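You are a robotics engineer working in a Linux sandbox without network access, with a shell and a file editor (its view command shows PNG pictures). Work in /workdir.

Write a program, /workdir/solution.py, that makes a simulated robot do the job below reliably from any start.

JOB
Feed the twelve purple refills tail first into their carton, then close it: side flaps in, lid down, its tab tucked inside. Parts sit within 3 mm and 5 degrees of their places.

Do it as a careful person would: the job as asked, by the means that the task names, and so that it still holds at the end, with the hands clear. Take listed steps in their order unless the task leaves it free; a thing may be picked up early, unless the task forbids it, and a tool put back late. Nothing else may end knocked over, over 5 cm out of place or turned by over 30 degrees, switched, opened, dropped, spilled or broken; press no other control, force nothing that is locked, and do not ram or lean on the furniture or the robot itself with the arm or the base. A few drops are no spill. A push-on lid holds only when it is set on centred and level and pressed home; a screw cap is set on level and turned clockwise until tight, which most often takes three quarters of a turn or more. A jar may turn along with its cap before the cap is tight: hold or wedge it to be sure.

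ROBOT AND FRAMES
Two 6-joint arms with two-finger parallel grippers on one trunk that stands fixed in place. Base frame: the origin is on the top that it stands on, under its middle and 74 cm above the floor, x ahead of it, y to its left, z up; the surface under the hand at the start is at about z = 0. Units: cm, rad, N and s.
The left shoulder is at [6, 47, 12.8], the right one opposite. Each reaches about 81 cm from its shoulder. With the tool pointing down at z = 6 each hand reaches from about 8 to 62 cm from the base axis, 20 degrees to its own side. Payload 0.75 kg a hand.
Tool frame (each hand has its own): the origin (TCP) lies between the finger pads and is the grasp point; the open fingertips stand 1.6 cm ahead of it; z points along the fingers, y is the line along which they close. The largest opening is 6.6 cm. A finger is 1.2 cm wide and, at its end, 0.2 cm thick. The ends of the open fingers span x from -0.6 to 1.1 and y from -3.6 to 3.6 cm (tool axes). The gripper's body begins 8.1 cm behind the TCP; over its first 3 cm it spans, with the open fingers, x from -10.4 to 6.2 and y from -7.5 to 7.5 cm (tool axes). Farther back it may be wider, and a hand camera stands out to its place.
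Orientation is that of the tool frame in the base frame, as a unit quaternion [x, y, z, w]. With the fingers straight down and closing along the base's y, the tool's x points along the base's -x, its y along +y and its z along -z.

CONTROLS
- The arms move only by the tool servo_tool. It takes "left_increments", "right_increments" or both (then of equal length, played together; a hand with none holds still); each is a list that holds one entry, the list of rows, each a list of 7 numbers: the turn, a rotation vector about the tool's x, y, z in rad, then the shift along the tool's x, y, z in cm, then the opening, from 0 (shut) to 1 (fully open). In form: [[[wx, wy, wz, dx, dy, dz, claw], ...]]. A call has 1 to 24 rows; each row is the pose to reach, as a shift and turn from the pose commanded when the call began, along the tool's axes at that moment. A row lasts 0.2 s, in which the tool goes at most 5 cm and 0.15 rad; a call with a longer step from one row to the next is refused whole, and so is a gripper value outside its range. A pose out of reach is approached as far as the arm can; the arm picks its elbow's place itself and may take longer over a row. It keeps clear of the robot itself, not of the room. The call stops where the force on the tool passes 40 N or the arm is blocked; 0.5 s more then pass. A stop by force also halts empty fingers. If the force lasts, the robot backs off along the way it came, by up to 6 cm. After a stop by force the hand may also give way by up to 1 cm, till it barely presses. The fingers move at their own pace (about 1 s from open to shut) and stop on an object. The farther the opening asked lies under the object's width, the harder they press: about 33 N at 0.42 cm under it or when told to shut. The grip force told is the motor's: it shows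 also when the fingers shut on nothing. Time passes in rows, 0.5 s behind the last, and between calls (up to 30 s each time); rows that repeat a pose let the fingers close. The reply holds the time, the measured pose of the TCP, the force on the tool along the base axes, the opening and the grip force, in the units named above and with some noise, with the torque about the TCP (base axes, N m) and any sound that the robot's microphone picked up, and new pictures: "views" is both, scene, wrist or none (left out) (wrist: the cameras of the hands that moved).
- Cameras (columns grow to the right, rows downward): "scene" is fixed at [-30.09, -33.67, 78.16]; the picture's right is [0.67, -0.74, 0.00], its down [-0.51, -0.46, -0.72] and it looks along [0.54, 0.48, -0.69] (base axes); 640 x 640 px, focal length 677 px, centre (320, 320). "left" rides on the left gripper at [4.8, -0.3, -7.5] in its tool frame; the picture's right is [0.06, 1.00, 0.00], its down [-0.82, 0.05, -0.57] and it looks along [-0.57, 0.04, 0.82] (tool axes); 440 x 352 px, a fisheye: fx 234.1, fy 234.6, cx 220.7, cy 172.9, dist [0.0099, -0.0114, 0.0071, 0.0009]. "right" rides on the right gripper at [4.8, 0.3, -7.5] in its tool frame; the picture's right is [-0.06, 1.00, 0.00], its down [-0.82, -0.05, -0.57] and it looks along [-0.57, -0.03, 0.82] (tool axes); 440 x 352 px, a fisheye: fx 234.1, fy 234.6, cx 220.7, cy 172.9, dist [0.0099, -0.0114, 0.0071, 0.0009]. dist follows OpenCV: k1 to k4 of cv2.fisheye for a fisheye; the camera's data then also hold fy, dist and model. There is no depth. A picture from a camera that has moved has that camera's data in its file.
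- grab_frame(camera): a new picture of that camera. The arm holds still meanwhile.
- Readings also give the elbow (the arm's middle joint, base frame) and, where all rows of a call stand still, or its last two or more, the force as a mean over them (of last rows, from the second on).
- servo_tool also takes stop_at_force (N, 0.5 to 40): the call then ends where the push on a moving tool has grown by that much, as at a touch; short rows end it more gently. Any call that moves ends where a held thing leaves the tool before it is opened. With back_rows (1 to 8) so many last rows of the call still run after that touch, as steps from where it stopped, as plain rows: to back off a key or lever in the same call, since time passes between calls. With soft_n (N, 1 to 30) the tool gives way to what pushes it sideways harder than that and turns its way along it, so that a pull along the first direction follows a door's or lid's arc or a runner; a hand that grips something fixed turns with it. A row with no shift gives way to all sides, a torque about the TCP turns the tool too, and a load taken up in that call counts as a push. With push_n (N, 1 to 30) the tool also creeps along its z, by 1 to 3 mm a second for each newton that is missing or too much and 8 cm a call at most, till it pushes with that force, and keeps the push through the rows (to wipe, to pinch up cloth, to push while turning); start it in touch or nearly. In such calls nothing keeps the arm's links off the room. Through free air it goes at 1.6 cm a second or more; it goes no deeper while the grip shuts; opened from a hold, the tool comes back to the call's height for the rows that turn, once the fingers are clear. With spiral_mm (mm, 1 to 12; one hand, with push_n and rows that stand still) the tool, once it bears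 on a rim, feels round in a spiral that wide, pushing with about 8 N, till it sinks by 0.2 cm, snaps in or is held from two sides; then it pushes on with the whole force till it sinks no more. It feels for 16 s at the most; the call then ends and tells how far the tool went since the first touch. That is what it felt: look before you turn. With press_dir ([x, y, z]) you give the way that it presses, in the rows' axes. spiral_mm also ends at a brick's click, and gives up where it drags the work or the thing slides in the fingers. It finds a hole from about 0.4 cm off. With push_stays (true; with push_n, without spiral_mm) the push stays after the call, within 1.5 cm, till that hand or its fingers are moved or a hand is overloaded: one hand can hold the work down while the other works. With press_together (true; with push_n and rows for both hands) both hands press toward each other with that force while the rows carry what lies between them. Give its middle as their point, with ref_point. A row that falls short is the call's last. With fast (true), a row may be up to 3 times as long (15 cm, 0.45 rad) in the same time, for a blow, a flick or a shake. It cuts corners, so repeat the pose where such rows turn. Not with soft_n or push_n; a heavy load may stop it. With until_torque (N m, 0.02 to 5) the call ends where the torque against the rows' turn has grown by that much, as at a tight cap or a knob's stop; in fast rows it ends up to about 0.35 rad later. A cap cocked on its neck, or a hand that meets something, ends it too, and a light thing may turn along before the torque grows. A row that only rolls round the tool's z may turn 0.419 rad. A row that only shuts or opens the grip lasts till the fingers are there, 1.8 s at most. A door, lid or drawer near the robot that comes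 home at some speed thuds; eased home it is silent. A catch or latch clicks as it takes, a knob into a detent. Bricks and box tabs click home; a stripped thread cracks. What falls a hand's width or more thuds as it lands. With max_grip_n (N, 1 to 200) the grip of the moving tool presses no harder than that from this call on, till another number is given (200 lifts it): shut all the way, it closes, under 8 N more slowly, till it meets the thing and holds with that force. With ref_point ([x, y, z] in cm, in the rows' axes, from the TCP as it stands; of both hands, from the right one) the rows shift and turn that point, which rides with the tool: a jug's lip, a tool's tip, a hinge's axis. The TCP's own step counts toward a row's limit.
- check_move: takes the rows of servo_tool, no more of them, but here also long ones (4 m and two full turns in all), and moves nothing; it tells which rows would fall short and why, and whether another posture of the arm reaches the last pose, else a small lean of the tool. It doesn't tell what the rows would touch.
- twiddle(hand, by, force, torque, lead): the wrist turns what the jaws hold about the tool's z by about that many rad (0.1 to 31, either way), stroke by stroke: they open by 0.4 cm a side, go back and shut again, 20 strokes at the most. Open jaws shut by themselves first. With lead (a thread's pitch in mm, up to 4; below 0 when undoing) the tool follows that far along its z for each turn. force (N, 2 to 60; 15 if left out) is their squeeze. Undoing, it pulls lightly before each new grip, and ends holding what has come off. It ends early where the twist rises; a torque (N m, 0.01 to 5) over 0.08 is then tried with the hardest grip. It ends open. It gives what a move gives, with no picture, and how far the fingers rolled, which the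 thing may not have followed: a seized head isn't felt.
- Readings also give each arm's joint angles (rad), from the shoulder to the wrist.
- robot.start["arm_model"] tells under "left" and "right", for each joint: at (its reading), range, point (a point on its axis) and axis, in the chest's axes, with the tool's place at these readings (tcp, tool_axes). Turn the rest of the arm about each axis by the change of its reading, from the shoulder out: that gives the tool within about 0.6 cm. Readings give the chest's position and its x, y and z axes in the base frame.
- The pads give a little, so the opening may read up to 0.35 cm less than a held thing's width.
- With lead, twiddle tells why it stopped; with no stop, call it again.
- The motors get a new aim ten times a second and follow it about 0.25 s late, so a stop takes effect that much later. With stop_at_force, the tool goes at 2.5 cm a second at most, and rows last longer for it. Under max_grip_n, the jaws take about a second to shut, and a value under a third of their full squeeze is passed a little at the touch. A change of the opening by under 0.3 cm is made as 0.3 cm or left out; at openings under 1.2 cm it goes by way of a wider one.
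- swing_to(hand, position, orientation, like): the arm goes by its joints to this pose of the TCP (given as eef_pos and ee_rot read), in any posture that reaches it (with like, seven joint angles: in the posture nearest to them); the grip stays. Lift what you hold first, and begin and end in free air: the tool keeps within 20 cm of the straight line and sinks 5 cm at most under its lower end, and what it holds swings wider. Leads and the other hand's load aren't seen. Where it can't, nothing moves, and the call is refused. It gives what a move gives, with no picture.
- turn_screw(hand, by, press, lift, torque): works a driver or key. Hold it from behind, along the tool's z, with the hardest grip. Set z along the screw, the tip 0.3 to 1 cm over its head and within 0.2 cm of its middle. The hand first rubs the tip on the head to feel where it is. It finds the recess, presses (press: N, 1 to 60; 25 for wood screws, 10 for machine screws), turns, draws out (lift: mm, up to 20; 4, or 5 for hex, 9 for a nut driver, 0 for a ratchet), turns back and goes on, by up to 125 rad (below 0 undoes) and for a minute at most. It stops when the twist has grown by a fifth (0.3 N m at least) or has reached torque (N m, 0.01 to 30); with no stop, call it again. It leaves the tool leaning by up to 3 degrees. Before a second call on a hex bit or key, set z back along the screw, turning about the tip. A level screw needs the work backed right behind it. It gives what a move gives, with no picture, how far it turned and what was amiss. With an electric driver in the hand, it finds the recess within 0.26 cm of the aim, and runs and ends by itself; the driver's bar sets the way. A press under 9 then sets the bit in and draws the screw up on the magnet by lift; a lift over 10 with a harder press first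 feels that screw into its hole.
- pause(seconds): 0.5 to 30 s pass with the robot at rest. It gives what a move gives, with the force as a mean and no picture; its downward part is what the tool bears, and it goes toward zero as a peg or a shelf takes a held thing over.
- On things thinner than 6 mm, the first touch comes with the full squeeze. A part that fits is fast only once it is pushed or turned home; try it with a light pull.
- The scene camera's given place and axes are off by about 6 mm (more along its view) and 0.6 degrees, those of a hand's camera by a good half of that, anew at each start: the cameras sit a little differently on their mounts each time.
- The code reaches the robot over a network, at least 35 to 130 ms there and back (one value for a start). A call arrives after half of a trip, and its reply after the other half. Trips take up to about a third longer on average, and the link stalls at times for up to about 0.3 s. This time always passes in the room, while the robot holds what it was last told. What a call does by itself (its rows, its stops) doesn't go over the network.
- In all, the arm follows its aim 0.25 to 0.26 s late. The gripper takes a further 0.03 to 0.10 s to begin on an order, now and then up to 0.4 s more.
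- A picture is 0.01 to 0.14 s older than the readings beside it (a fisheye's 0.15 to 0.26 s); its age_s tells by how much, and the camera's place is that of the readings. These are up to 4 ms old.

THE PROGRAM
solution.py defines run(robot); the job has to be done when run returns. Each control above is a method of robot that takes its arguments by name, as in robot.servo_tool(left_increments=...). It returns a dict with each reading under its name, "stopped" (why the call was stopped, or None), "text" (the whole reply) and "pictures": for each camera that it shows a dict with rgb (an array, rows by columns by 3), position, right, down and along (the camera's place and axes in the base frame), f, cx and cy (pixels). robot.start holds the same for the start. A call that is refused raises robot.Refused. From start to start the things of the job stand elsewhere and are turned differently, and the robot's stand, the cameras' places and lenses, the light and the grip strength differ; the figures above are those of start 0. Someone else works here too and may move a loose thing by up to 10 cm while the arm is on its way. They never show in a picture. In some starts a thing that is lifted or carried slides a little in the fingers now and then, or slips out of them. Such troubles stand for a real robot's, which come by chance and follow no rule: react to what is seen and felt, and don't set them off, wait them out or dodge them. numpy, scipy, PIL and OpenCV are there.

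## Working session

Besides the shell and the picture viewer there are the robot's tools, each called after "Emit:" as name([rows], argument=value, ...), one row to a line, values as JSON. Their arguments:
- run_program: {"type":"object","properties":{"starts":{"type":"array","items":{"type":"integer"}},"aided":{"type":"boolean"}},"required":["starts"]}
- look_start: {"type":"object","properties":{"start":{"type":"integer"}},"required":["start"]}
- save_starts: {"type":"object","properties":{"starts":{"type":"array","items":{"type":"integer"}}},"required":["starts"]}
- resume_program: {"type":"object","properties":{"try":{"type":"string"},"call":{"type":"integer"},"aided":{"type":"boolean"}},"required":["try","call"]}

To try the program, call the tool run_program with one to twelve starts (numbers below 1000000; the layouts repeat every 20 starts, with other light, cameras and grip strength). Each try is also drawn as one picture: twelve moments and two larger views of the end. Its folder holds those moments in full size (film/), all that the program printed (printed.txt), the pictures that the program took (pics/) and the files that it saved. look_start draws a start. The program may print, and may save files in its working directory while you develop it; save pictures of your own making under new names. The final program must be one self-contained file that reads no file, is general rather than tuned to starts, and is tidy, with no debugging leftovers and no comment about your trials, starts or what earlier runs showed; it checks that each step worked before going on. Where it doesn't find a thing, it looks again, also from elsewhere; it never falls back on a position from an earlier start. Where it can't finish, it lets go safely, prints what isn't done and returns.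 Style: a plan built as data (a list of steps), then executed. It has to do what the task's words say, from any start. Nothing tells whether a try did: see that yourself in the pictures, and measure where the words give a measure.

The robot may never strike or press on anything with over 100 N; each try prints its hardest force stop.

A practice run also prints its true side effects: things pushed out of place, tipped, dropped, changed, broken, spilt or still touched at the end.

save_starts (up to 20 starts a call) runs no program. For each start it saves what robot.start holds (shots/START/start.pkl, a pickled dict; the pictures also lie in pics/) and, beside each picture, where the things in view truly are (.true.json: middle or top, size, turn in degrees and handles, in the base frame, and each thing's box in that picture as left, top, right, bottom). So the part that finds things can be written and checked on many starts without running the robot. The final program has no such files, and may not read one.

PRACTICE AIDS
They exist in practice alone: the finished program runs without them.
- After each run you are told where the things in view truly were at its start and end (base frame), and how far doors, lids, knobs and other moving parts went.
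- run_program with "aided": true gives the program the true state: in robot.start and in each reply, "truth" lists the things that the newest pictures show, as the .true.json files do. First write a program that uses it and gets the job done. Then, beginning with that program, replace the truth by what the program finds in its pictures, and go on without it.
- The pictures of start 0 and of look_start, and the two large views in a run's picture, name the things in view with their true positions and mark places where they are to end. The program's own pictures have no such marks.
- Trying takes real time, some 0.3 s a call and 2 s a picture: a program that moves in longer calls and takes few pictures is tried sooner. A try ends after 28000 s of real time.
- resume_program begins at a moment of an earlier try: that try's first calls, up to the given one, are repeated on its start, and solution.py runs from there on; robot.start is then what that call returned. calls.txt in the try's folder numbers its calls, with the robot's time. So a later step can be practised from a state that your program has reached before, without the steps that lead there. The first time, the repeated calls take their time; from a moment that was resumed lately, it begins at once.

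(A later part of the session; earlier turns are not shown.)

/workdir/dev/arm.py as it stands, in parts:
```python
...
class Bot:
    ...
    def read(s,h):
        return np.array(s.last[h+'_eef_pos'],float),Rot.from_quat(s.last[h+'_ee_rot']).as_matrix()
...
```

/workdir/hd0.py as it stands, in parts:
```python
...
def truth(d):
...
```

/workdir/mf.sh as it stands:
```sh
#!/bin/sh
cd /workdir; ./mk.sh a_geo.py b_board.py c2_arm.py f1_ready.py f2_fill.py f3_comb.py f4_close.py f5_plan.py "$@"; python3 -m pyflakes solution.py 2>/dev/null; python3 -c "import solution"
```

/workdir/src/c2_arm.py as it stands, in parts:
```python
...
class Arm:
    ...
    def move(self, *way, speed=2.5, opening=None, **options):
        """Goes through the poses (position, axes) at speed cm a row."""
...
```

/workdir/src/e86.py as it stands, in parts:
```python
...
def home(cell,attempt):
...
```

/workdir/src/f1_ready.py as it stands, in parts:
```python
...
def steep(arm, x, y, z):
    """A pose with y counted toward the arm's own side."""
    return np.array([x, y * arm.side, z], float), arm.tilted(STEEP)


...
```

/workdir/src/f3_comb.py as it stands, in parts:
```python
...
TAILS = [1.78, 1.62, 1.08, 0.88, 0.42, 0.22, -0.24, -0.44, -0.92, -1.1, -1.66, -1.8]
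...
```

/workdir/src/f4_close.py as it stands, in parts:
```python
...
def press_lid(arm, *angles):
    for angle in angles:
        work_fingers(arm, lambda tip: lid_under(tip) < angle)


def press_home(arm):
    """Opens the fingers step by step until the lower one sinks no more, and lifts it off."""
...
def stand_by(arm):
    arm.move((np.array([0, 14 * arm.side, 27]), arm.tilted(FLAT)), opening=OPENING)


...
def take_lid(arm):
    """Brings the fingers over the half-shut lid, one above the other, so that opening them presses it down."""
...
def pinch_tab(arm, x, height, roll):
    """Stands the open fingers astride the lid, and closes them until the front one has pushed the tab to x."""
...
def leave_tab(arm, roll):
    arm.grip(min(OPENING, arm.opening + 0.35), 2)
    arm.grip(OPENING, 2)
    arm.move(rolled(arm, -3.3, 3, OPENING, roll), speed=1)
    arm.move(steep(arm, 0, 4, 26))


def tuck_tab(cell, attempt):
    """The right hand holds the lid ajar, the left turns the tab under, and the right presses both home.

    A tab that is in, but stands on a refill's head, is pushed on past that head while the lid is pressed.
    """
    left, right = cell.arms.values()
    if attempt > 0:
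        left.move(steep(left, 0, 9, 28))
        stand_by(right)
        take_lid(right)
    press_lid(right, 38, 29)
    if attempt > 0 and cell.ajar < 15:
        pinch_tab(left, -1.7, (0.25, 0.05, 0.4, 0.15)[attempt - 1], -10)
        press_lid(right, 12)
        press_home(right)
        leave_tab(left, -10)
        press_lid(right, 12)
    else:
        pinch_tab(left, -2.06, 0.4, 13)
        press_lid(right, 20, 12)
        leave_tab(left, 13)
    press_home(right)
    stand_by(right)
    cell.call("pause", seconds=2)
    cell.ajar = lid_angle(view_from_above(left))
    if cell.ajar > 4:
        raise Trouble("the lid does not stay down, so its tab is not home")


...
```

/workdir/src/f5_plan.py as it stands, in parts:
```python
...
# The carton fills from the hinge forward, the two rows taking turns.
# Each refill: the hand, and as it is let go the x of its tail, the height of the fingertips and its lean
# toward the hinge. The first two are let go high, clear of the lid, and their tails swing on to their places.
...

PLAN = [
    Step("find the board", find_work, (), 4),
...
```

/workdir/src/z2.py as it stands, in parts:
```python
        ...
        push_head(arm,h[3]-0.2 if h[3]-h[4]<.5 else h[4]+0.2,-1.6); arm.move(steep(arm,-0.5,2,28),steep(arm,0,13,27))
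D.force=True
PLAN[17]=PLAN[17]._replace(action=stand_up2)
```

```bash
cd /workdir; for s in 6063 6085 6129; do echo == $s; sed -n '/== bring the/,$p' runs/147_start$s/ob.txt | sed 's/F\[ */[/; s/  */ /g; s/ L.*//' | cut -c1-110 | head -22; done; grep -n "tuck" runs/147_start6063/locate.txt | head -8 | cut -c1-140;  grep -n "lid down" runs/147_start6063/locate.txt | cut -c1-140; grep -n "lid down" runs/147_start6085/locate.txt | cut -c1-140
```

```text
== 6063
753 r == bring the lid down [0.84 -1.23 2.3 ] w1.30 lef11 lid44 rig11 tuc47 c-1+1
755 r fingers [0.68 -1.28 1.97] w2.10 lef9 lid39 rig9 tuc47 c-1+1
757 r fingers [0.52 -1.33 1.54] w3.23 lef7 lid32 rig7 tuc47 c-1+1
768 l fingers [-2.39 -0.28 0.74] w5.80 lef8 lid34 rig8 tuc81 c-1+1
772 l fingers [-2.13 -0.14 0.37] w5.05 lef8 lid34 rig8 tuc97 c-1+1
774 r fingers [0.28 -1.45 0.98] w4.62 lef5 lid23 rig5 tuc97 c-1+1
776 r fingers [0.18 -1.45 0.77] w5.25 lef4 lid18 rig4 tuc94 c-1+1
781 l leave_tab [-3.25 2.98 4.99] w6.55 lef4 lid18 rig4 tuc54 c-1+1
787 r press_home [0.67 -1.34 1.67] w2.95 lef8 lid35 rig8 tuc42 c-1+1
791 TOP 42.6 False False lef11 lid43 rig11 tuc43 c-1+1
808 r fingers [0.71 -1.19 1.98] w2.25 lef9 lid39 rig9 tuc43 c-1+1
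810 r fingers [0.2 -1.29 1.31] w3.55 lef6 lid28 rig6 tuc43 c-1+1
822 l fingers [-2.38 0.01 0.71] w5.72 lef6 lid27 rig6 tuc83 c-1+1
826 l fingers [-2.1 -0.07 0.47] w5.10 lef6 lid27 rig6 tuc96 c-1+1
828 r fingers [0.15 -1.36 1.03] w3.95 lef6 lid24 rig6 tuc96 c-1+1
830 r fingers [0.01 -1.4 0.7 ] w4.67 lef4 lid16 rig4 tuc91 c-1+1
835 l leave_tab [-3.25 2.82 5.08] w6.60 lef4 lid16 rig4 tuc55 c-1+0
843 r press_home [0.36 -1.34 1.5 ] w3.05 lef7 lid31 rig7 tuc43 c-1+1
847 TOP 39.5 False False lef10 lid40 rig10 tuc44 c-1+1
866 r fingers [0.72 -1.23 1.83] w2.40 lef9 lid39 rig9 tuc44 c-1+1
868 r fingers [0.46 -1.28 1.49] w3.40 lef7 lid32 rig7 tuc44 c-1+1
881 l fingers [-2.43 0.11 0.74] w5.90 lef8 lid35 rig8 tuc78 c-1+0
== 6085
523 r == bring the lid down [0.69 -1.13 2.18] w1.30 lef9 lid39 rig9 tuc37 c-1+1
525 r fingers [0.6 -1.16 2.03] w1.69 lef8 lid36 rig8 tuc37 c-1+1
527 r fingers [0.44 -1.27 1.37] w2.90 lef6 lid27 rig6 tuc38 c-1+1
540 l fingers [-2.41 -0. 0.68] w5.89 lef6 lid28 rig6 tuc84 c-1+1
544 l fingers [-2.12 -0.02 0.51] w5.29 lef6 lid28 rig6 tuc98 c-1+1
546 r fingers [0.25 -1.4 0.98] w3.85 lef5 lid20 rig5 tuc95 c-1+1
548 r fingers [0.14 -1.44 0.7 ] w4.52 lef3 lid11 rig3 tuc89 c-1+0
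553 l leave_tab [-3.26 2.88 4.99] w6.59 lef3 lid12 rig3 tuc89 c-1+0
561 r press_home [0.29 -1.42 1.59] w2.99 lef1 lid0 rig1 tuc83 c-1+1
565 TOP 1.0 False False lef1 lid0 rig1 tuc83 c-1+1
== 6129
904 r == bring the lid down [0.8 -1.04 2.15] w1.30 lef10 lid40 rig10 tuc45 c-2+0
906 r fingers [0.75 -1.1 1.85] w1.79 lef8 lid36 rig8 tuc45 c-1+0
908 r fingers [0.57 -1.13 1.41] w2.85 lef6 lid29 rig6 tuc45 c-1+0
920 l fingers [-2.48 -0.12 0.63] w5.50 lef6 lid29 rig6 tuc83 c-1+0
924 l fingers [-1.98 -0.07 0.31] w4.61 lef6 lid27 rig6 tuc100 c+1+0
926 r fingers [0.31 -1.2 0.91] w3.81 lef4 lid16 rig4 tuc95 c+1+0
928 r fingers [0.25 -1.22 0.74] w4.29 lef3 lid12 rig3 tuc92 c+1+0
933 l leave_tab [-3.26 3.03 4.83] w6.59 lef4 lid13 rig4 tuc90 c-1+0
940 r press_home [0.5 -1.12 1.52] w3.01 lef1 lid0 rig1 tuc83 c-1+0
944 TOP 1.0 False False lef1 lid0 rig1 tuc83 c-1+0
147:[760] l tuck in the tab  [ 0.4   4.82 24.97] jump [-0.15  0.02 -0.05] [ 0.   0.1 -0. ]
148:[762] l tuck in the tab  [ 0.68  1.1  24.31] jump [-0.04 -0.04 -0.02] [ 0.   0.1 -0. ]
149:[766] l tuck in the tab  [ 0.72  0.64 21.43] jump [-0.02  0.01  0.01] [0.  0.  0.1]
150:[791] l tuck in the tab  [ 0.05 -1.   26.68] jump [-0.   -0.01 -0.01] [-0. -0.  0.]
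151:[799] r tuck in the tab  [ 0.97 -6.65 24.3 ] jump [ 0.06  0.03 -0.04] [-0.1  0.  -0.1]
152:[802] r tuck in the tab  [ 1.03 -2.56 23.63] jump [-0.    0.01 -0.01] [-0.  0.  0.]
153:[806] r tuck in the tab  [ 0.95 -2.58 23.38] jump [-0.01  0.01 -0.02] [0. 0. 0.]
154:[813] l tuck in the tab  [ 0.6   5.09 24.85] jump [ 0.02  0.02 -0.  ] [ 0. -0. -0.]
144:[742] r bring the lid down  [ 0.88 -6.51 24.07] jump [-0.23  0.14 -0.48] [-1.4  0.4  0.2]
145:[745] r bring the lid down  [ 1.01 -2.41 23.46] jump [-0.02  0.14 -0.3 ] [ 0.2  0.3 -0. ]
146:[750] r bring the lid down  [ 0.99 -2.7  23.19] jump [ 0.01  0.03 -0.05] [-0.  0. -0.]
101:[513] r bring the lid down  [ 1.25 -6.73 24.03] jump [ 0.18 -0.   -0.46] [-1.9  0.7  0.2]
102:[516] r bring the lid down  [ 0.93 -2.34 23.38] jump [ 0.04  0.15 -0.35] [0.1 0.4 0.2]
103:[520] r bring the lid down  [ 0.86 -2.56 23.14] jump [ 0.02  0.02 -0.08] [-0.   0.1  0. ]
```

```bash
cd /workdir; python3 - <<'E'
import re
p='src/f5_plan.py'; s=open(p).read()
a=s.index('# Each refill: the hand'); b=s.index('PLAN = [')
s=s[:a]+'''# Each refill: the hand, and as it is let go the x of its tail and the height of the fingertips.
# The first ones are let go higher, clear of the lid; the last ones clear of the front wall.
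HEIGHTS = [21.4, 21.1, 20.7, 20.3] + [19.95] * 6 + [20.4] * 2
REFILLS = [(("left", "right")[n % 2], x, HEIGHTS[n], 0.4) for n, x in enumerate(TAILS)]

'''+s[b:]
open(p,'w').write(s)
p='src/f3_comb.py'; s=open(p).read()
s=re.sub(r'TAILS = \[.*\]','TAILS = [1.72, 1.5, 1.04, 0.82, 0.4, 0.18, -0.26, -0.48, -0.94, -1.14, -1.7, -1.86]',s,1)
open(p,'w').write(s)
p='src/f4_close.py'; s=open(p).read()
a=s.index('def tuck_tab'); b=s.index('    press_home(right)\n    stand_by(right)\n    cell.call')
s=s[:a]+'''def tuck_tab(cell, attempt):
    """The right hand holds the lid ajar, the left turns the tab under, and the right presses both home."""
    left, right = cell.arms.values()
    if attempt > 0:
        left.move(steep(left, 0, 9, 28))
        stand_by(right)
        take_lid(right)
    press_lid(right, 38, 29)
    pinch_tab(left, -2.06, 0.4, 13)
    press_lid(right, 20, 12, 6 - 4 * attempt)
    leave_tab(left, 13)
'''+s[b:]
open(p,'w').write(s)
p='src/z2.py'; s=open(p).read()
s=s.replace('D.force=True','D.force=False')
open(p,'w').write(s)
E
echo "D.last=8" > src/s_state.py; ./mf.sh z2.py s_state.py
```

```text
<stdin>:12: DeprecationWarning: 'count' is passed as positional argument
```

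Emit:
run_program(starts=[1384,6000,6021,6042,6063,6085,6107,6129,6151,6176], aided=true)

```text
start 1384: the program ran to its end; ended at 232 s after 159 calls; force stops 0; side effects: none; picture: runs/148_start1384/film.png
truly, at the start (base frame, cm): purple ink refill middle [14.8, 14.0, 10.3], turned -180.0 degrees; purple ink refill middle [22.8, 14.0, 10.3], turned -180.0 degrees; purple ink refill middle [14.8, 18.5, 10.3], turned -180.0 degrees; purple ink refill middle [22.8, 18.5, 10.3], turned -180.0 degrees; purple ink refill middle [14.8, 23.0, 10.3], turned -180.0 degrees; purple ink refill middle [22.8, 23.0, 10.3], turned -180.0 degrees; purple ink refill middle [14.8, -13.0, 10.3], turned -180.0 degrees; purple ink refill middle [22.8, -13.0, 10.3], turned -180.0 degrees; purple ink refill middle [14.8, -17.5, 10.3], turned -180.0 degrees; purple ink refill middle [22.8, -17.5, 10.3], turned -180.0 degrees; purple ink refill middle [14.8, -22.0, 10.3], turned -180.0 degrees; purple ink refill middle [22.8, -22.0, 10.3], turned -180.0 degrees; purple ink carton tuck tab middle [23.4, 0.5, 24.1], turned to 12.0 degrees (shut 100.0, open 0.0); purple ink carton lid middle [22.0, 0.5, 21.7], turned to 122.0 degrees (shut 0.0, open 150.0); purple ink carton right flap middle [19.0, -2.7, 21.0], turned to 118.0 degrees (shut 0.0, open 140.0); purple ink carton left flap middle [18.9, 3.6, 21.1], turned to 112.0 degrees (shut 0.0, open 140.0)
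truly, at the end (base frame, cm): purple ink refill middle [14.8, 14.0, 10.3], turned -180.0 degrees; purple ink refill middle [22.8, 14.0, 10.3], turned -180.0 degrees; purple ink refill middle [14.8, 18.5, 10.3], turned -180.0 degrees; purple ink refill middle [22.8, 18.5, 10.3], turned -180.0 degrees; purple ink refill middle [17.4, -0.5, 10.5], turned 0.0 degrees; purple ink refill middle [20.4, -0.6, 10.5], turned -176.0 degrees; purple ink refill middle [14.8, -13.0, 10.3], turned -180.0 degrees; purple ink refill middle [22.8, -13.0, 10.3], turned -180.0 degrees; purple ink refill middle [14.8, -17.5, 10.3], turned -180.0 degrees; purple ink refill middle [22.8, -17.5, 10.3], turned -180.0 degrees; purple ink refill middle [20.7, 1.5, 10.5], turned 180.0 degrees; purple ink refill middle [19.6, 1.8, 10.5], turned -4.0 degrees; purple ink carton right flap middle [19.0, -2.6, 21.0], turned to 118.0 degrees (shut 0.0, open 140.0); purple ink carton tuck tab middle [23.4, 0.6, 24.2], turned to 12.0 degrees (shut 100.0, open 0.0); purple ink carton lid middle [22.1, 0.6, 21.7], turned to 121.7 degrees (shut 0.0, open 150.0); purple ink carton left flap middle [19.0, 3.7, 21.1], turned to 112.0 degrees (shut 0.0, open 140.0)
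truly, parts that move: purple ink carton tuck tab turns from 100 (shut) to 0 (open) degrees: 12 at the start, 12 to 12 on the way, 12 at the end; purple ink carton lid turns from 0 (shut) to 150 (open) degrees: 122 at the start, 121.6 to 122 on the way, 121.7 at the end; purple ink carton right flap turns from 0 (shut) to 140 (open) degrees: 118 at the start, 118 to 118 on the way, 118 at the end; purple ink carton left flap turns from 0 (shut) to 140 (open) degrees: 112 at the start, 112 to 112 on the way, 112 at the end
Done: twelve refills are in the carton, and it is closed.
lef112 lid122 rig118 tuc12

start 6000: the program ran to its end; ended at 206 s after 153 calls; force stops 0; side effects: none; picture: runs/148_start6000/film.png
truly, at the start (base frame, cm): purple ink refill middle [14.8, 14.0, 10.3], turned -180.0 degrees; purple ink refill middle [22.8, 14.0, 10.3], turned -180.0 degrees; purple ink refill middle [14.8, 18.5, 10.3], turned -180.0 degrees; purple ink refill middle [22.8, 18.5, 10.3], turned -180.0 degrees; purple ink refill middle [14.8, 23.0, 10.3], turned -180.0 degrees; purple ink refill middle [22.8, 23.0, 10.3], turned -180.0 degrees; purple ink refill middle [14.8, -13.0, 10.3], turned -180.0 degrees; purple ink refill middle [22.8, -13.0, 10.3], turned -180.0 degrees; purple ink refill middle [14.8, -17.5, 10.3], turned -180.0 degrees; purple ink refill middle [22.8, -17.5, 10.3], turned -180.0 degrees; purple ink refill middle [14.8, -22.0, 10.3], turned -180.0 degrees; purple ink refill middle [22.8, -22.0, 10.3], turned -180.0 degrees; purple ink carton tuck tab middle [23.4, 0.5, 24.1], turned to 12.0 degrees (shut 100.0, open 0.0); purple ink carton right flap middle [19.0, -2.7, 21.0], turned to 118.0 degrees (shut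 0.0, open 140.0); purple ink carton lid middle [22.0, 0.5, 21.7], turned to 122.0 degrees (shut 0.0, open 150.0); purple ink carton left flap middle [18.9, 3.6, 21.1], turned to 112.0 degrees (shut 0.0, open 140.0)
truly, at the end (base frame, cm): purple ink refill middle [14.8, 14.0, 10.3], turned -179.0 degrees; purple ink refill middle [22.8, 14.0, 10.3], turned -179.0 degrees; purple ink refill middle [14.8, 18.5, 10.3], turned -179.0 degrees; purple ink refill middle [22.8, 18.5, 10.3], turned -179.0 degrees; purple ink refill middle [20.8, -0.6, 10.5], turned 179.0 degrees; purple ink refill middle [20.2, -0.6, 10.5], turned -179.0 degrees; purple ink refill middle [14.8, -13.0, 10.3], turned -179.0 degrees; purple ink refill middle [22.8, -13.0, 10.3], turned -179.0 degrees; purple ink refill middle [14.8, -17.5, 10.3], turned -179.0 degrees; purple ink refill middle [22.8, -17.5, 10.3], turned -179.0 degrees; purple ink refill middle [20.6, 1.8, 10.5], turned 176.0 degrees; purple ink refill middle [20.0, 1.8, 10.5], turned 174.0 degrees; purple ink carton right flap middle [19.0, -2.6, 21.0], turned to 118.0 degrees (shut 0.0, open 140.0); purple ink carton tuck tab middle [23.4, 0.6, 24.2], turned to 12.0 degrees (shut 100.0, open 0.0); purple ink carton lid middle [22.1, 0.6, 21.7], turned to 121.8 degrees (shut 0.0, open 150.0); purple ink carton left flap middle [19.0, 3.7, 21.1], turned to 112.0 degrees (shut 0.0, open 140.0)
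truly, parts that move: purple ink carton tuck tab turns from 100 (shut) to 0 (open) degrees: 12 at the start, 12 to 12 on the way, 12 at the end; purple ink carton right flap turns from 0 (shut) to 140 (open) degrees: 118 at the start, 118 to 118 on the way, 118 at the end; purple ink carton lid turns from 0 (shut) to 150 (open) degrees: 122 at the start, 121.8 to 122.1 on the way, 121.8 at the end; purple ink carton left flap turns from 0 (shut) to 140 (open) degrees: 112 at the start, 112 to 112 on the way, 112 at the end
Done: twelve refills are in the carton, and it is closed.
lef112 lid122 rig118 tuc12

start 6021: the program ran to its end; ended at 222 s after 158 calls; force stops 0; side effects: none; picture: runs/148_start6021/film.png
truly, at the start (base frame, cm): purple ink refill middle [14.8, 14.0, 10.3], turned 180.0 degrees; purple ink refill middle [22.8, 14.0, 10.3], turned 180.0 degrees; purple ink refill middle [14.8, 18.5, 10.3], turned 180.0 degrees; purple ink refill middle [22.8, 18.5, 10.3], turned 180.0 degrees; purple ink refill middle [14.8, 23.0, 10.3], turned 180.0 degrees; purple ink refill middle [22.8, 23.0, 10.3], turned 180.0 degrees; purple ink refill middle [14.8, -13.0, 10.3], turned 180.0 degrees; purple ink refill middle [22.8, -13.0, 10.3], turned 180.0 degrees; purple ink refill middle [14.8, -17.5, 10.3], turned 180.0 degrees; purple ink refill middle [22.8, -17.5, 10.3], turned 180.0 degrees; purple ink refill middle [14.8, -22.0, 10.3], turned 180.0 degrees; purple ink refill middle [22.8, -22.0, 10.3], turned 180.0 degrees; purple ink carton tuck tab middle [23.4, 0.5, 24.1], turned to 12.0 degrees (shut 100.0, open 0.0); purple ink carton right flap middle [19.0, -2.7, 21.0], turned to 118.0 degrees (shut 0.0, open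 140.0); purple ink carton lid middle [22.0, 0.5, 21.7], turned to 122.0 degrees (shut 0.0, open 150.0); purple ink carton left flap middle [19.0, 3.6, 21.1], turned to 112.0 degrees (shut 0.0, open 140.0)
truly, at the end (base frame, cm): purple ink refill middle [14.8, 14.0, 10.3], turned -180.0 degrees; purple ink refill middle [22.8, 14.0, 10.3], turned -180.0 degrees; purple ink refill middle [14.8, 18.5, 10.3], turned -180.0 degrees; purple ink refill middle [22.8, 18.5, 10.3], turned -180.0 degrees; purple ink refill middle [17.3, -0.7, 10.5], turned 0.0 degrees; purple ink refill middle [20.5, -0.7, 10.5], turned 179.0 degrees; purple ink refill middle [14.8, -13.0, 10.3], turned -180.0 degrees; purple ink refill middle [22.8, -13.0, 10.3], turned -180.0 degrees; purple ink refill middle [14.8, -17.5, 10.3], turned -180.0 degrees; purple ink refill middle [22.8, -17.5, 10.3], turned -180.0 degrees; purple ink refill middle [17.1, 1.8, 10.5], turned 0.0 degrees; purple ink refill middle [20.3, 1.8, 10.5], turned 175.0 degrees; purple ink carton right flap middle [19.0, -2.6, 21.0], turned to 118.0 degrees (shut 0.0, open 140.0); purple ink carton tuck tab middle [23.4, 0.6, 24.1], turned to 12.0 degrees (shut 100.0, open 0.0); purple ink carton lid middle [22.1, 0.6, 21.7], turned to 121.9 degrees (shut 0.0, open 150.0); purple ink carton left flap middle [19.0, 3.6, 21.1], turned to 112.0 degrees (shut 0.0, open 140.0)
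truly, parts that move: purple ink carton tuck tab turns from 100 (shut) to 0 (open) degrees: 12 at the start, 12 to 12 on the way, 12 at the end; purple ink carton right flap turns from 0 (shut) to 140 (open) degrees: 118 at the start, 118 to 118 on the way, 118 at the end; purple ink carton lid turns from 0 (shut) to 150 (open) degrees: 122 at the start, 121.7 to 122.1 on the way, 121.9 at the end; purple ink carton left flap turns from 0 (shut) to 140 (open) degrees: 112 at the start, 112 to 112 on the way, 112 at the end
Done: twelve refills are in the carton, and it is closed.
lef112 lid122 rig118 tuc12

start 6042: the program ran to its end; ended at 222 s after 151 calls; force stops 0; side effects: none; picture: runs/148_start6042/film.png
truly, at the start (base frame, cm): purple ink refill middle [14.8, 14.0, 10.3], turned -180.0 degrees; purple ink refill middle [22.8, 14.0, 10.3], turned -180.0 degrees; purple ink refill middle [14.8, 18.5, 10.3], turned -180.0 degrees; purple ink refill middle [22.8, 18.5, 10.3], turned -180.0 degrees; purple ink refill middle [14.8, 23.0, 10.3], turned -180.0 degrees; purple ink refill middle [22.8, 23.0, 10.3], turned -180.0 degrees; purple ink refill middle [14.8, -13.0, 10.3], turned -180.0 degrees; purple ink refill middle [22.8, -13.0, 10.3], turned -180.0 degrees; purple ink refill middle [14.8, -17.5, 10.3], turned -180.0 degrees; purple ink refill middle [22.8, -17.5, 10.3], turned -180.0 degrees; purple ink refill middle [14.8, -22.0, 10.3], turned -180.0 degrees; purple ink refill middle [22.8, -22.0, 10.3], turned -180.0 degrees; purple ink carton tuck tab middle [23.4, 0.5, 24.1], turned to 12.0 degrees (shut 100.0, open 0.0); purple ink carton right flap middle [19.0, -2.7, 21.0], turned to 118.0 degrees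 (shut 0.0, open 140.0); purple ink carton left flap middle [18.9, 3.6, 21.1], turned to 112.0 degrees (shut 0.0, open 140.0); purple ink carton lid middle [22.0, 0.5, 21.7], turned to 122.0 degrees (shut 0.0, open 150.0)
truly, at the end (base frame, cm): purple ink refill middle [14.8, 14.0, 10.3], turned -180.0 degrees; purple ink refill middle [22.8, 14.0, 10.3], turned -180.0 degrees; purple ink refill middle [14.8, 18.5, 10.3], turned -180.0 degrees; purple ink refill middle [22.8, 18.5, 10.3], turned -180.0 degrees; purple ink refill middle [20.8, -0.6, 10.5], turned 179.0 degrees; purple ink refill middle [20.2, -0.6, 10.5], turned 179.0 degrees; purple ink refill middle [14.8, -13.0, 10.3], turned -180.0 degrees; purple ink refill middle [22.8, -13.0, 10.3], turned -180.0 degrees; purple ink refill middle [14.8, -17.5, 10.3], turned -180.0 degrees; purple ink refill middle [22.8, -17.5, 10.3], turned -180.0 degrees; purple ink refill middle [20.5, 1.8, 10.5], turned 179.0 degrees; purple ink refill middle [19.7, 1.6, 10.5], turned -4.0 degrees; purple ink carton right flap middle [19.0, -2.6, 21.0], turned to 118.0 degrees (shut 0.0, open 140.0); purple ink carton tuck tab middle [23.4, 0.6, 24.2], turned to 12.0 degrees (shut 100.0, open 0.0); purple ink carton lid middle [22.1, 0.6, 21.7], turned to 121.8 degrees (shut 0.0, open 150.0); purple ink carton left flap middle [19.0, 3.7, 21.1], turned to 112.0 degrees (shut 0.0, open 140.0)
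truly, parts that move: purple ink carton tuck tab turns from 100 (shut) to 0 (open) degrees: 12 at the start, 12 to 12 on the way, 12 at the end; purple ink carton right flap turns from 0 (shut) to 140 (open) degrees: 118 at the start, 118 to 118 on the way, 118 at the end; purple ink carton left flap turns from 0 (shut) to 140 (open) degrees: 112 at the start, 112 to 112 on the way, 112 at the end; purple ink carton lid turns from 0 (shut) to 150 (open) degrees: 122 at the start, 121.8 to 122.1 on the way, 121.8 at the end
Done: twelve refills are in the carton, and it is closed.
lef112 lid122 rig118 tuc12

start 6063: the program ran to its end; ended at 212 s after 153 calls; force stops 0; side effects: none; picture: runs/148_start6063/film.png
truly, at the start (base frame, cm): purple ink refill middle [14.8, 14.0, 10.3], turned -180.0 degrees; purple ink refill middle [22.8, 14.0, 10.3], turned -180.0 degrees; purple ink refill middle [14.8, 18.5, 10.3], turned -180.0 degrees; purple ink refill middle [22.8, 18.5, 10.3], turned -180.0 degrees; purple ink refill middle [14.8, 23.0, 10.3], turned -180.0 degrees; purple ink refill middle [22.8, 23.0, 10.3], turned -180.0 degrees; purple ink refill middle [14.8, -13.0, 10.3], turned -180.0 degrees; purple ink refill middle [22.8, -13.0, 10.3], turned -180.0 degrees; purple ink refill middle [14.8, -17.5, 10.3], turned -180.0 degrees; purple ink refill middle [22.8, -17.5, 10.3], turned -180.0 degrees; purple ink refill middle [14.8, -22.0, 10.3], turned -180.0 degrees; purple ink refill middle [22.8, -22.0, 10.3], turned -180.0 degrees; purple ink carton tuck tab middle [23.4, 0.5, 24.1], turned to 12.0 degrees (shut 100.0, open 0.0); purple ink carton right flap middle [19.0, -2.7, 21.0], turned to 118.0 degrees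 (shut 0.0, open 140.0); purple ink carton lid middle [22.0, 0.5, 21.7], turned to 122.0 degrees (shut 0.0, open 150.0); purple ink carton left flap middle [18.9, 3.6, 21.1], turned to 112.0 degrees (shut 0.0, open 140.0)
truly, at the end (base frame, cm): purple ink refill middle [14.8, 14.0, 10.3], turned -179.0 degrees; purple ink refill middle [22.8, 14.0, 10.3], turned -179.0 degrees; purple ink refill middle [14.8, 18.5, 10.3], turned -179.0 degrees; purple ink refill middle [22.8, 18.5, 10.3], turned -179.0 degrees; purple ink refill middle [20.7, -0.5, 10.5], turned -179.0 degrees; purple ink refill middle [20.0, -0.7, 10.5], turned 180.0 degrees; purple ink refill middle [14.8, -13.0, 10.3], turned -179.0 degrees; purple ink refill middle [22.8, -13.0, 10.3], turned -179.0 degrees; purple ink refill middle [14.8, -17.5, 10.3], turned -179.0 degrees; purple ink refill middle [22.8, -17.5, 10.3], turned -179.0 degrees; purple ink refill middle [20.4, 1.8, 10.5], turned -179.0 degrees; purple ink refill middle [19.7, 1.8, 10.5], turned -1.0 degrees; purple ink carton right flap middle [19.0, -2.6, 21.0], turned to 118.0 degrees (shut 0.0, open 140.0); purple ink carton tuck tab middle [23.5, 0.6, 24.1], turned to 12.0 degrees (shut 100.0, open 0.0); purple ink carton lid middle [22.1, 0.6, 21.7], turned to 122.8 degrees (shut 0.0, open 150.0); purple ink carton left flap middle [19.0, 3.7, 21.1], turned to 112.0 degrees (shut 0.0, open 140.0)
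truly, parts that move: purple ink carton tuck tab turns from 100 (shut) to 0 (open) degrees: 12 at the start, 12 to 12 on the way, 12 at the end; purple ink carton right flap turns from 0 (shut) to 140 (open) degrees: 118 at the start, 118 to 118 on the way, 118 at the end; purple ink carton lid turns from 0 (shut) to 150 (open) degrees: 122 at the start, 121.7 to 123.1 on the way, 122.8 at the end; purple ink carton left flap turns from 0 (shut) to 140 (open) degrees: 112 at the start, 112 to 112 on the way, 112 at the end
Done: twelve refills are in the carton, and it is closed.
lef112 lid123 rig118 tuc12

start 6085: the program ran to its end; ended at 222 s after 159 calls; force stops 0; side effects: none; picture: runs/148_start6085/film.png
truly, at the start (base frame, cm): purple ink refill middle [14.8, 14.0, 10.3], turned -180.0 degrees; purple ink refill middle [22.8, 14.0, 10.3], turned -180.0 degrees; purple ink refill middle [14.8, 18.5, 10.3], turned -180.0 degrees; purple ink refill middle [22.8, 18.5, 10.3], turned -180.0 degrees; purple ink refill middle [14.8, 23.0, 10.3], turned -180.0 degrees; purple ink refill middle [22.8, 23.0, 10.3], turned -180.0 degrees; purple ink refill middle [14.8, -13.0, 10.3], turned -180.0 degrees; purple ink refill middle [22.8, -13.0, 10.3], turned -180.0 degrees; purple ink refill middle [14.8, -17.5, 10.3], turned -180.0 degrees; purple ink refill middle [22.8, -17.5, 10.3], turned -180.0 degrees; purple ink refill middle [14.8, -22.0, 10.3], turned -180.0 degrees; purple ink refill middle [22.8, -22.0, 10.3], turned -180.0 degrees; purple ink carton tuck tab middle [23.4, 0.5, 24.1], turned to 12.0 degrees (shut 100.0, open 0.0); purple ink carton lid middle [22.0, 0.5, 21.7], turned to 122.0 degrees (shut 0.0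, open 150.0); purple ink carton left flap middle [18.9, 3.6, 21.1], turned to 112.0 degrees (shut 0.0, open 140.0); purple ink carton right flap middle [19.0, -2.7, 21.0], turned to 118.0 degrees (shut 0.0, open 140.0)
truly, at the end (base frame, cm): purple ink refill middle [14.8, 14.0, 10.3], turned -175.0 degrees; purple ink refill middle [22.8, 14.0, 10.3], turned -175.0 degrees; purple ink refill middle [14.8, 18.5, 10.3], turned -175.0 degrees; purple ink refill middle [22.8, 18.5, 10.3], turned -175.0 degrees; purple ink refill middle [17.5, -0.7, 10.5], turned 0.0 degrees; purple ink refill middle [20.0, -0.6, 10.5], turned 173.0 degrees; purple ink refill middle [14.8, -13.0, 10.3], turned -175.0 degrees; purple ink refill middle [22.8, -13.0, 10.3], turned -175.0 degrees; purple ink refill middle [14.8, -17.5, 10.3], turned -175.0 degrees; purple ink refill middle [22.8, -17.5, 10.3], turned -175.0 degrees; purple ink refill middle [18.1, 1.7, 10.4], turned 2.0 degrees; purple ink refill middle [18.9, 1.9, 10.5], turned 0.0 degrees; purple ink carton right flap middle [19.0, -2.6, 21.0], turned to 118.0 degrees (shut 0.0, open 140.0); purple ink carton tuck tab middle [23.5, 0.6, 24.1], turned to 12.0 degrees (shut 100.0, open 0.0); purple ink carton lid middle [22.1, 0.6, 21.7], turned to 122.5 degrees (shut 0.0, open 150.0); purple ink carton left flap middle [19.0, 3.7, 21.1], turned to 112.0 degrees (shut 0.0, open 140.0)
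truly, parts that move: purple ink carton tuck tab turns from 100 (shut) to 0 (open) degrees: 12 at the start, 12 to 12 on the way, 12 at the end; purple ink carton lid turns from 0 (shut) to 150 (open) degrees: 122 at the start, 121.6 to 122.5 on the way, 122.5 at the end; purple ink carton left flap turns from 0 (shut) to 140 (open) degrees: 112 at the start, 112 to 112 on the way, 112 at the end; purple ink carton right flap turns from 0 (shut) to 140 (open) degrees: 118 at the start, 118 to 118 on the way, 118 at the end
Done: twelve refills are in the carton, and it is closed.
lef112 lid122 rig118 tuc12

start 6107: the program ran to its end; ended at 223 s after 155 calls; force stops 0; side effects: none; picture: runs/148_start6107/film.png
truly, at the start (base frame, cm): purple ink refill middle [14.8, 9.0, 10.3], turned -180.0 degrees; purple ink refill middle [22.8, 9.0, 10.3], turned -180.0 degrees; purple ink refill middle [14.8, 13.5, 10.3], turned -180.0 degrees; purple ink refill middle [22.8, 13.5, 10.3], turned -180.0 degrees; purple ink refill middle [14.8, 18.0, 10.3], turned -180.0 degrees; purple ink refill middle [22.8, 18.0, 10.3], turned -180.0 degrees; purple ink refill middle [14.8, -18.0, 10.3], turned -180.0 degrees; purple ink refill middle [22.8, -18.0, 10.3], turned -180.0 degrees; purple ink refill middle [14.8, -22.5, 10.3], turned -180.0 degrees; purple ink refill middle [22.8, -22.5, 10.3], turned -180.0 degrees; purple ink refill middle [14.8, -27.0, 10.3], turned -180.0 degrees; purple ink refill middle [22.8, -27.0, 10.3], turned -180.0 degrees; purple ink carton tuck tab middle [23.4, -4.5, 24.1], turned to 12.0 degrees (shut 100.0, open 0.0); purple ink carton right flap middle [19.0, -7.7, 21.0], turned to 118.0 degrees (shut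 0.0, open 140.0); purple ink carton lid middle [22.1, -4.5, 21.7], turned to 122.0 degrees (shut 0.0, open 150.0); purple ink carton left flap middle [19.0, -1.4, 21.1], turned to 112.0 degrees (shut 0.0, open 140.0)
truly, at the end (base frame, cm): purple ink refill middle [14.8, 9.0, 10.3], turned -179.0 degrees; purple ink refill middle [22.8, 9.0, 10.3], turned -179.0 degrees; purple ink refill middle [14.8, 13.5, 10.3], turned -179.0 degrees; purple ink refill middle [22.8, 13.5, 10.3], turned -179.0 degrees; purple ink refill middle [20.8, -4.9, 10.5], turned 177.0 degrees; purple ink refill middle [20.1, -5.6, 10.5], turned 180.0 degrees; purple ink refill middle [14.8, -18.0, 10.3], turned -179.0 degrees; purple ink refill middle [22.8, -18.0, 10.3], turned -179.0 degrees; purple ink refill middle [14.8, -22.5, 10.3], turned -179.0 degrees; purple ink refill middle [22.8, -22.5, 10.3], turned -179.0 degrees; purple ink refill middle [20.5, -3.3, 10.5], turned 176.0 degrees; purple ink refill middle [19.8, -3.3, 10.5], turned 175.0 degrees; purple ink carton right flap middle [19.0, -7.6, 21.0], turned to 118.0 degrees (shut 0.0, open 140.0); purple ink carton tuck tab middle [23.5, -4.4, 24.1], turned to 12.0 degrees (shut 100.0, open 0.0); purple ink carton lid middle [22.1, -4.4, 21.7], turned to 122.0 degrees (shut 0.0, open 150.0); purple ink carton left flap middle [19.0, -1.3, 21.1], turned to 112.0 degrees (shut 0.0, open 140.0)
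truly, parts that move: purple ink carton tuck tab turns from 100 (shut) to 0 (open) degrees: 12 at the start, 12 to 12 on the way, 12 at the end; purple ink carton right flap turns from 0 (shut) to 140 (open) degrees: 118 at the start, 118 to 118 on the way, 118 at the end; purple ink carton lid turns from 0 (shut) to 150 (open) degrees: 122 at the start, 121.7 to 122.3 on the way, 122 at the end; purple ink carton left flap turns from 0 (shut) to 140 (open) degrees: 112 at the start, 112 to 112 on the way, 112 at the end
Done: twelve refills are in the carton, and it is closed.
lef112 lid122 rig118 tuc12

start 6129: the program ran to its end; ended at 212 s after 151 calls; force stops 0; side effects: none; picture: runs/148_start6129/film.png
truly, at the start (base frame, cm): purple ink refill middle [14.8, 14.0, 10.3], turned 180.0 degrees; purple ink refill middle [22.8, 14.0, 10.3], turned 180.0 degrees; purple ink refill middle [14.8, 18.5, 10.3], turned 180.0 degrees; purple ink refill middle [22.8, 18.5, 10.3], turned 180.0 degrees; purple ink refill middle [14.8, 23.0, 10.3], turned 180.0 degrees; purple ink refill middle [22.8, 23.0, 10.3], turned 180.0 degrees; purple ink refill middle [14.8, -13.0, 10.3], turned 180.0 degrees; purple ink refill middle [22.8, -13.0, 10.3], turned 180.0 degrees; purple ink refill middle [14.8, -17.5, 10.3], turned 180.0 degrees; purple ink refill middle [22.8, -17.5, 10.3], turned 180.0 degrees; purple ink refill middle [14.8, -22.0, 10.3], turned 180.0 degrees; purple ink refill middle [22.8, -22.0, 10.3], turned 180.0 degrees; purple ink carton tuck tab middle [23.4, 0.5, 24.1], turned to 12.0 degrees (shut 100.0, open 0.0); purple ink carton lid middle [22.0, 0.5, 21.7], turned to 122.0 degrees (shut 0.0, open 150.0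); purple ink carton right flap middle [19.0, -2.7, 21.0], turned to 118.0 degrees (shut 0.0, open 140.0); purple ink carton left flap middle [19.0, 3.6, 21.1], turned to 112.0 degrees (shut 0.0, open 140.0)
truly, at the end (base frame, cm): purple ink refill middle [14.8, 14.0, 10.3], turned -174.0 degrees; purple ink refill middle [22.8, 14.0, 10.3], turned -174.0 degrees; purple ink refill middle [14.8, 18.5, 10.3], turned -174.0 degrees; purple ink refill middle [22.8, 18.5, 10.3], turned -174.0 degrees; purple ink refill middle [20.8, -0.7, 10.5], turned 178.0 degrees; purple ink refill middle [20.2, -0.4, 10.5], turned 180.0 degrees; purple ink refill middle [14.8, -13.0, 10.3], turned -173.0 degrees; purple ink refill middle [22.8, -13.0, 10.3], turned -173.0 degrees; purple ink refill middle [14.8, -17.5, 10.3], turned -173.0 degrees; purple ink refill middle [22.8, -17.5, 10.3], turned -173.0 degrees; purple ink refill middle [20.6, 1.7, 10.5], turned 178.0 degrees; purple ink refill middle [19.9, 1.8, 10.5], turned 174.0 degrees; purple ink carton right flap middle [19.0, -2.6, 21.0], turned to 118.0 degrees (shut 0.0, open 140.0); purple ink carton tuck tab middle [23.5, 0.6, 24.1], turned to 12.0 degrees (shut 100.0, open 0.0); purple ink carton lid middle [22.1, 0.6, 21.7], turned to 122.7 degrees (shut 0.0, open 150.0); purple ink carton left flap middle [19.0, 3.6, 21.1], turned to 112.0 degrees (shut 0.0, open 140.0)
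truly, parts that move: purple ink carton tuck tab turns from 100 (shut) to 0 (open) degrees: 12 at the start, 12 to 12 on the way, 12 at the end; purple ink carton lid turns from 0 (shut) to 150 (open) degrees: 122 at the start, 121.7 to 122.7 on the way, 122.7 at the end; purple ink carton right flap turns from 0 (shut) to 140 (open) degrees: 118 at the start, 118 to 118 on the way, 118 at the end; purple ink carton left flap turns from 0 (shut) to 140 (open) degrees: 112 at the start, 112 to 112 on the way, 112 at the end
Done: twelve refills are in the carton, and it is closed.
lef112 lid123 rig118 tuc12

start 6151: the program ran to its end; ended at 218 s after 154 calls; force stops 0; side effects: none; picture: runs/148_start6151/film.png
truly, at the start (base frame, cm): purple ink refill middle [14.8, 14.0, 10.3], turned -180.0 degrees; purple ink refill middle [22.8, 14.0, 10.3], turned -180.0 degrees; purple ink refill middle [14.8, 18.5, 10.3], turned -180.0 degrees; purple ink refill middle [22.8, 18.5, 10.3], turned -180.0 degrees; purple ink refill middle [14.8, 23.0, 10.3], turned -180.0 degrees; purple ink refill middle [22.8, 23.0, 10.3], turned -180.0 degrees; purple ink refill middle [14.8, -13.0, 10.3], turned -180.0 degrees; purple ink refill middle [22.8, -13.0, 10.3], turned -180.0 degrees; purple ink refill middle [14.8, -17.5, 10.3], turned -180.0 degrees; purple ink refill middle [22.8, -17.5, 10.3], turned -180.0 degrees; purple ink refill middle [14.8, -22.0, 10.3], turned -180.0 degrees; purple ink refill middle [22.8, -22.0, 10.3], turned -180.0 degrees; purple ink carton tuck tab middle [23.4, 0.5, 24.1], turned to 12.0 degrees (shut 100.0, open 0.0); purple ink carton left flap middle [18.9, 3.6, 21.1], turned to 112.0 degrees (shut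 0.0, open 140.0); purple ink carton lid middle [22.0, 0.5, 21.7], turned to 122.0 degrees (shut 0.0, open 150.0); purple ink carton right flap middle [19.0, -2.7, 21.0], turned to 118.0 degrees (shut 0.0, open 140.0)
truly, at the end (base frame, cm): purple ink refill middle [14.8, 14.0, 10.3], turned -177.0 degrees; purple ink refill middle [22.8, 14.0, 10.3], turned -177.0 degrees; purple ink refill middle [14.8, 18.5, 10.3], turned -177.0 degrees; purple ink refill middle [22.8, 18.5, 10.3], turned -177.0 degrees; purple ink refill middle [18.0, -0.7, 10.4], turned 0.0 degrees; purple ink refill middle [20.0, -0.6, 10.5], turned 180.0 degrees; purple ink refill middle [14.8, -13.0, 10.3], turned -177.0 degrees; purple ink refill middle [22.8, -13.0, 10.3], turned -177.0 degrees; purple ink refill middle [14.8, -17.5, 10.3], turned -177.0 degrees; purple ink refill middle [22.8, -17.5, 10.3], turned -177.0 degrees; purple ink refill middle [17.8, 1.9, 10.4], turned 0.0 degrees; purple ink refill middle [19.7, 1.8, 10.5], turned -1.0 degrees; purple ink carton right flap middle [19.0, -2.6, 21.0], turned to 118.0 degrees (shut 0.0, open 140.0); purple ink carton tuck tab middle [23.5, 0.6, 24.1], turned to 12.0 degrees (shut 100.0, open 0.0); purple ink carton lid middle [22.1, 0.6, 21.7], turned to 122.1 degrees (shut 0.0, open 150.0); purple ink carton left flap middle [19.0, 3.7, 21.1], turned to 112.0 degrees (shut 0.0, open 140.0)
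truly, parts that move: purple ink carton tuck tab turns from 100 (shut) to 0 (open) degrees: 12 at the start, 12 to 12 on the way, 12 at the end; purple ink carton left flap turns from 0 (shut) to 140 (open) degrees: 112 at the start, 112 to 112 on the way, 112 at the end; purple ink carton lid turns from 0 (shut) to 150 (open) degrees: 122 at the start, 121.9 to 122.4 on the way, 122.1 at the end; purple ink carton right flap turns from 0 (shut) to 140 (open) degrees: 118 at the start, 118 to 118 on the way, 118 at the end
Done: twelve refills are in the carton, and it is closed.
lef112 lid122 rig118 tuc12

start 6176: the program ran to its end; ended at 242 s after 174 calls; force stops 0; side effects: none; picture: runs/148_start6176/film.png
truly, at the start (base frame, cm): purple ink refill middle [14.8, 19.0, 10.3], turned 180.0 degrees; purple ink refill middle [22.8, 19.0, 10.3], turned 180.0 degrees; purple ink refill middle [14.8, 23.5, 10.3], turned 180.0 degrees; purple ink refill middle [22.8, 23.5, 10.3], turned 180.0 degrees; purple ink refill middle [14.8, 28.0, 10.3], turned 180.0 degrees; purple ink refill middle [22.8, 28.0, 10.3], turned 180.0 degrees; purple ink refill middle [14.8, -8.0, 10.3], turned 180.0 degrees; purple ink refill middle [22.8, -8.0, 10.3], turned 180.0 degrees; purple ink refill middle [14.8, -12.5, 10.3], turned 180.0 degrees; purple ink refill middle [22.8, -12.5, 10.3], turned 180.0 degrees; purple ink refill middle [14.8, -17.0, 10.3], turned 180.0 degrees; purple ink refill middle [22.8, -17.0, 10.3], turned 180.0 degrees; purple ink carton tuck tab middle [23.4, 5.5, 24.1], turned to 12.0 degrees (shut 100.0, open 0.0); purple ink carton left flap middle [19.0, 8.6, 21.1], turned to 112.0 degrees (shut 0.0, open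 140.0); purple ink carton lid middle [22.0, 5.5, 21.7], turned to 122.0 degrees (shut 0.0, open 150.0); purple ink carton right flap middle [19.0, 2.3, 21.0], turned to 118.0 degrees (shut 0.0, open 140.0)
truly, at the end (base frame, cm): purple ink refill middle [14.8, 19.0, 10.3], turned -180.0 degrees; purple ink refill middle [22.8, 19.0, 10.3], turned -180.0 degrees; purple ink refill middle [14.8, 23.5, 10.3], turned -180.0 degrees; purple ink refill middle [22.8, 23.5, 10.3], turned -180.0 degrees; purple ink refill middle [20.8, 4.3, 10.5], turned 175.0 degrees; purple ink refill middle [20.2, 4.4, 10.5], turned 178.0 degrees; purple ink refill middle [14.8, -8.0, 10.3], turned -180.0 degrees; purple ink refill middle [22.8, -8.0, 10.3], turned -180.0 degrees; purple ink refill middle [14.8, -12.5, 10.3], turned -180.0 degrees; purple ink refill middle [22.8, -12.5, 10.3], turned -180.0 degrees; purple ink refill middle [20.6, 6.7, 10.5], turned 176.0 degrees; purple ink refill middle [19.6, 6.8, 10.5], turned -4.0 degrees; purple ink carton right flap middle [19.0, 2.4, 21.0], turned to 118.0 degrees (shut 0.0, open 140.0); purple ink carton tuck tab middle [23.4, 5.6, 24.2], turned to 12.0 degrees (shut 100.0, open 0.0); purple ink carton lid middle [22.1, 5.6, 21.7], turned to 121.4 degrees (shut 0.0, open 150.0); purple ink carton left flap middle [19.0, 8.6, 21.1], turned to 112.0 degrees (shut 0.0, open 140.0)
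truly, parts that move: purple ink carton tuck tab turns from 100 (shut) to 0 (open) degrees: 12 at the start, 12 to 12 on the way, 12 at the end; purple ink carton left flap turns from 0 (shut) to 140 (open) degrees: 112 at the start, 112 to 112 on the way, 112 at the end; purple ink carton lid turns from 0 (shut) to 150 (open) degrees: 122 at the start, 121.4 to 122 on the way, 121.4 at the end; purple ink carton right flap turns from 0 (shut) to 140 (open) degrees: 118 at the start, 118 to 118 on the way, 118 at the end
Done: twelve refills are in the carton, and it is closed.
lef112 lid121 rig118 tuc12
```

```bash
cd /workdir; for d in runs/148_start*; do echo "${d:14}: $(cut -d' ' -f4- $d/fill.txt | tr '\n' '|')"; done; for s in 1384 6021 6151; do echo $s; grep low runs/148_start$s/held.txt | cut -c1-90 | awk '{k=$4} {a[k]=$0} END{for(i=1;i<=4;i++) print a[i]}'; done
```

```text
1384: -2 L9 y1|15 -12 L06 y00|19 12 -15 L205 y032|19 16 8 -14 L2205 y0130|
6000: 17 L0 y3|18 16 L01 y13|19 17 9 L120 y313|20 18 14 12 L1223 y1313|
6021: 18 L0 y3|-1 -4 L99 y03|10 -15 -17 L043 y332|17 15 -15 -17 L3443 y2323|
6042: 18 L0 y2|18 15 L00 y13|19 16 11 L000 y213|20 17 14 9 L1110 y1311|
6063: 17 L0 y1|19 16 L00 y03|19 16 12 L000 y123|19 16 12 9 L0000 y0323|
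6085: -2 L9 y3|-3 -13 L96 y22|13 -5 -13 L096 y303|12 1 -7 -13 L0686 y1422|
6107: 17 L0 y0|19 14 L00 y02|19 16 11 L000 y012|20 17 13 10 L1112 y0212|
6129: 17 L0 y3|19 11 L12 y23|20 18 13 L123 y310|20 18 14 11 L1112 y2203|
6151: 17 L0 y3|-1 -4 L99 y03|12 -6 -8 L099 y332|12 9 -8 -10 L0087 y1324|
6176: 16 L0 y3|19 15 L00 y22|19 16 10 L000 y302|20 18 14 8 L1120 y2213|
1384
55 feed refill 1 l low [ 0.08  0.04 -0.15] 90 strokes 4
92 feed refill 2 r low [-0.   -0.04 -0.07] 89 strokes 7
126 feed refill 3 l low [ 0.03 -0.03 -0.64] 89 strokes 4
153 feed refill 4 r low [-0.04 -0.01 -0.19] 90 strokes 8
6021
55 feed refill 1 l low [ 0.05 -0.01 -0.06] 89 strokes 4
88 feed refill 2 r low [-0.04  0.03 -0.1 ] 89 strokes 4
124 feed refill 3 l low [ 0.03  0.03 -0.05] 89 strokes 5
152 feed refill 4 r low [-0.03 -0.02 -0.03] 89 strokes 5
6151
52 feed refill 1 l low [ 0.01  0.   -0.09] 89 strokes 4
90 feed refill 2 r low [-0.1  -0.05 -0.08] 89 strokes 7
118 feed refill 3 l low [0.07 0.09 0.01] 90 strokes 5
148 feed refill 4 r low [-0.02  0.02 -0.06] 90 strokes 9
```

```bash
cd /workdir; cat > an2.py <<'E'
import json,sys,glob,numpy as np
np.set_printoptions(precision=2,suppress=True,linewidth=190)
for d in sorted(sum([glob.glob(f'runs/{a}_start*') for a in sys.argv[2:]],[])):
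    try: L=[json.loads(l) for l in open(d+'/truth.txt')]
    except: continue
    print(d[5:])
    for e in L:
        if e['tag'] in ['feed refill '+k for k in sys.argv[1].split(',')]:
            O=np.array(e['O'])
            R=[(t['centre'][0]-O[0]+9*abs(np.cos(np.radians(t['tilt'])))*np.cos(np.radians(t['yaw']))*1,t['centre'][1]-O[1]) for t in e['truth'] if t['name']=='purple ink refill' and abs(t['centre'][1]-O[1])<4]
            print('   ',e['tag'][12:],*[np.array(sorted([r[0] for r in R if r[1]*s>0],reverse=True)).round(1) for s in (-1,1)])
E
python3 an2.py 2,4,8,12 146; python3 an2.py 12 144
```

```text
146_start1384
    2 [1.5] [1.1]
    4 [1.6 1. ] [1.3 0.6]
    8 [ 1.8  1.2  0.6 -0.1] [ 1.5  0.9  0.4 -0.4]
    12 [ 2.   1.3  0.7  0.2 -0.4 -1. ] [ 1.8  1.1  0.5 -0.2 -0.7 -1.3]
146_start6000
    2 [1.3] [1.]
    4 [1.3 0.8] [0.6 0.4]
    8 [ 1.6  1.2  0.4 -0.1] [ 1.   0.2 -0.3 -1.5]
    12 [ 1.7  1.3  0.7  0.  -0.5 -1.1] [ 1.1  0.5 -0.2 -0.8 -1.3 -2. ]
146_start6042
    2 [1.3] [1.1]
    4 [1.6 0.8] [1.2 0.6]
    8 [ 1.8  1.2  0.5 -0.1] [ 1.5  0.9  0.2 -0.5]
    12 [ 2.   1.3  0.7  0.  -0.5 -1.1] [ 1.6  1.1  0.5 -0.2 -0.9 -1.4]
146_start6063
    2 [1.5] [1.2]
    4 [0.9] [1.2 0.7]
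    8 [ 1.8  1.2  0.7 -0.1] [ 1.5  1.   0.3 -0.3]
    12 [ 2.   1.3  0.7  0.  -0.5 -1.1] [ 1.6  1.1  0.5 -0.2 -0.8 -1.4]
146_start6085
    2 [1.3] [1.1]
    4 [1.6 0.8] [1.2 0.6]
    8 [ 1.7  1.1  0.4 -0.1] [ 1.4  0.9  0.2 -0.5]
    12 [ 2.   1.3  0.7  0.  -0.5 -1.1] [ 1.6  1.1  0.5 -0.2 -0.7 -1.4]
146_start6176
    2 [1.5] [1.1]
    4 [1.6 0.9] [1.3 0.8]
    8 [ 2.   1.2  0.6 -0. ] [ 1.5  0.9  0.3 -0.4]
    12 [ 2.   1.4  0.7  0.1 -0.4 -1.2] [ 1.8  1.   0.4 -0.1 -0.7 -1.5]
144_start1384
144_start6000
    12 [ 1.6  0.4 -0.2 -0.9 -1.4 -2.1] [ 1.6  0.6 -0.  -0.7 -1.2 -1.9]
144_start6021
    12 [ 1.7  1.1  0.4 -0.2 -1.  -1.6] [ 1.4  0.7  0.1 -0.7 -1.3 -2.1]
144_start6042
144_start6063
    12 [ 1.7  1.3  0.4 -0.1 -0.8 -1.4] [ 1.   0.2 -0.4 -1.1 -1.6 -2.1]
144_start6085
    12 [ 1.7  1.   0.2 -0.3 -1.  -2.1] [ 1.4  0.6 -0.  -0.4 -1.1 -1.6]
144_start6107
    12 [ 1.8  1.1  0.4 -0.2 -1.  -1.6] [ 1.5  0.9  0.1 -0.5 -1.2 -1.9]
144_start6129
    12 [ 1.7  1.1  0.4 -0.3 -1.  -1.6] [ 1.5  0.6 -0.  -0.5 -1.2 -1.9]
144_start6151
    12 [ 1.7  1.1  0.4 -0.2 -0.9 -1.5] [ 1.5  0.8  0.1 -0.6 -1.2 -1.9]
144_start6176
    12 [ 1.7  1.1  0.4 -0.2 -0.9 -1.6] [ 1.5  0.9  0.2 -0.5 -1.1 -2. ]
```

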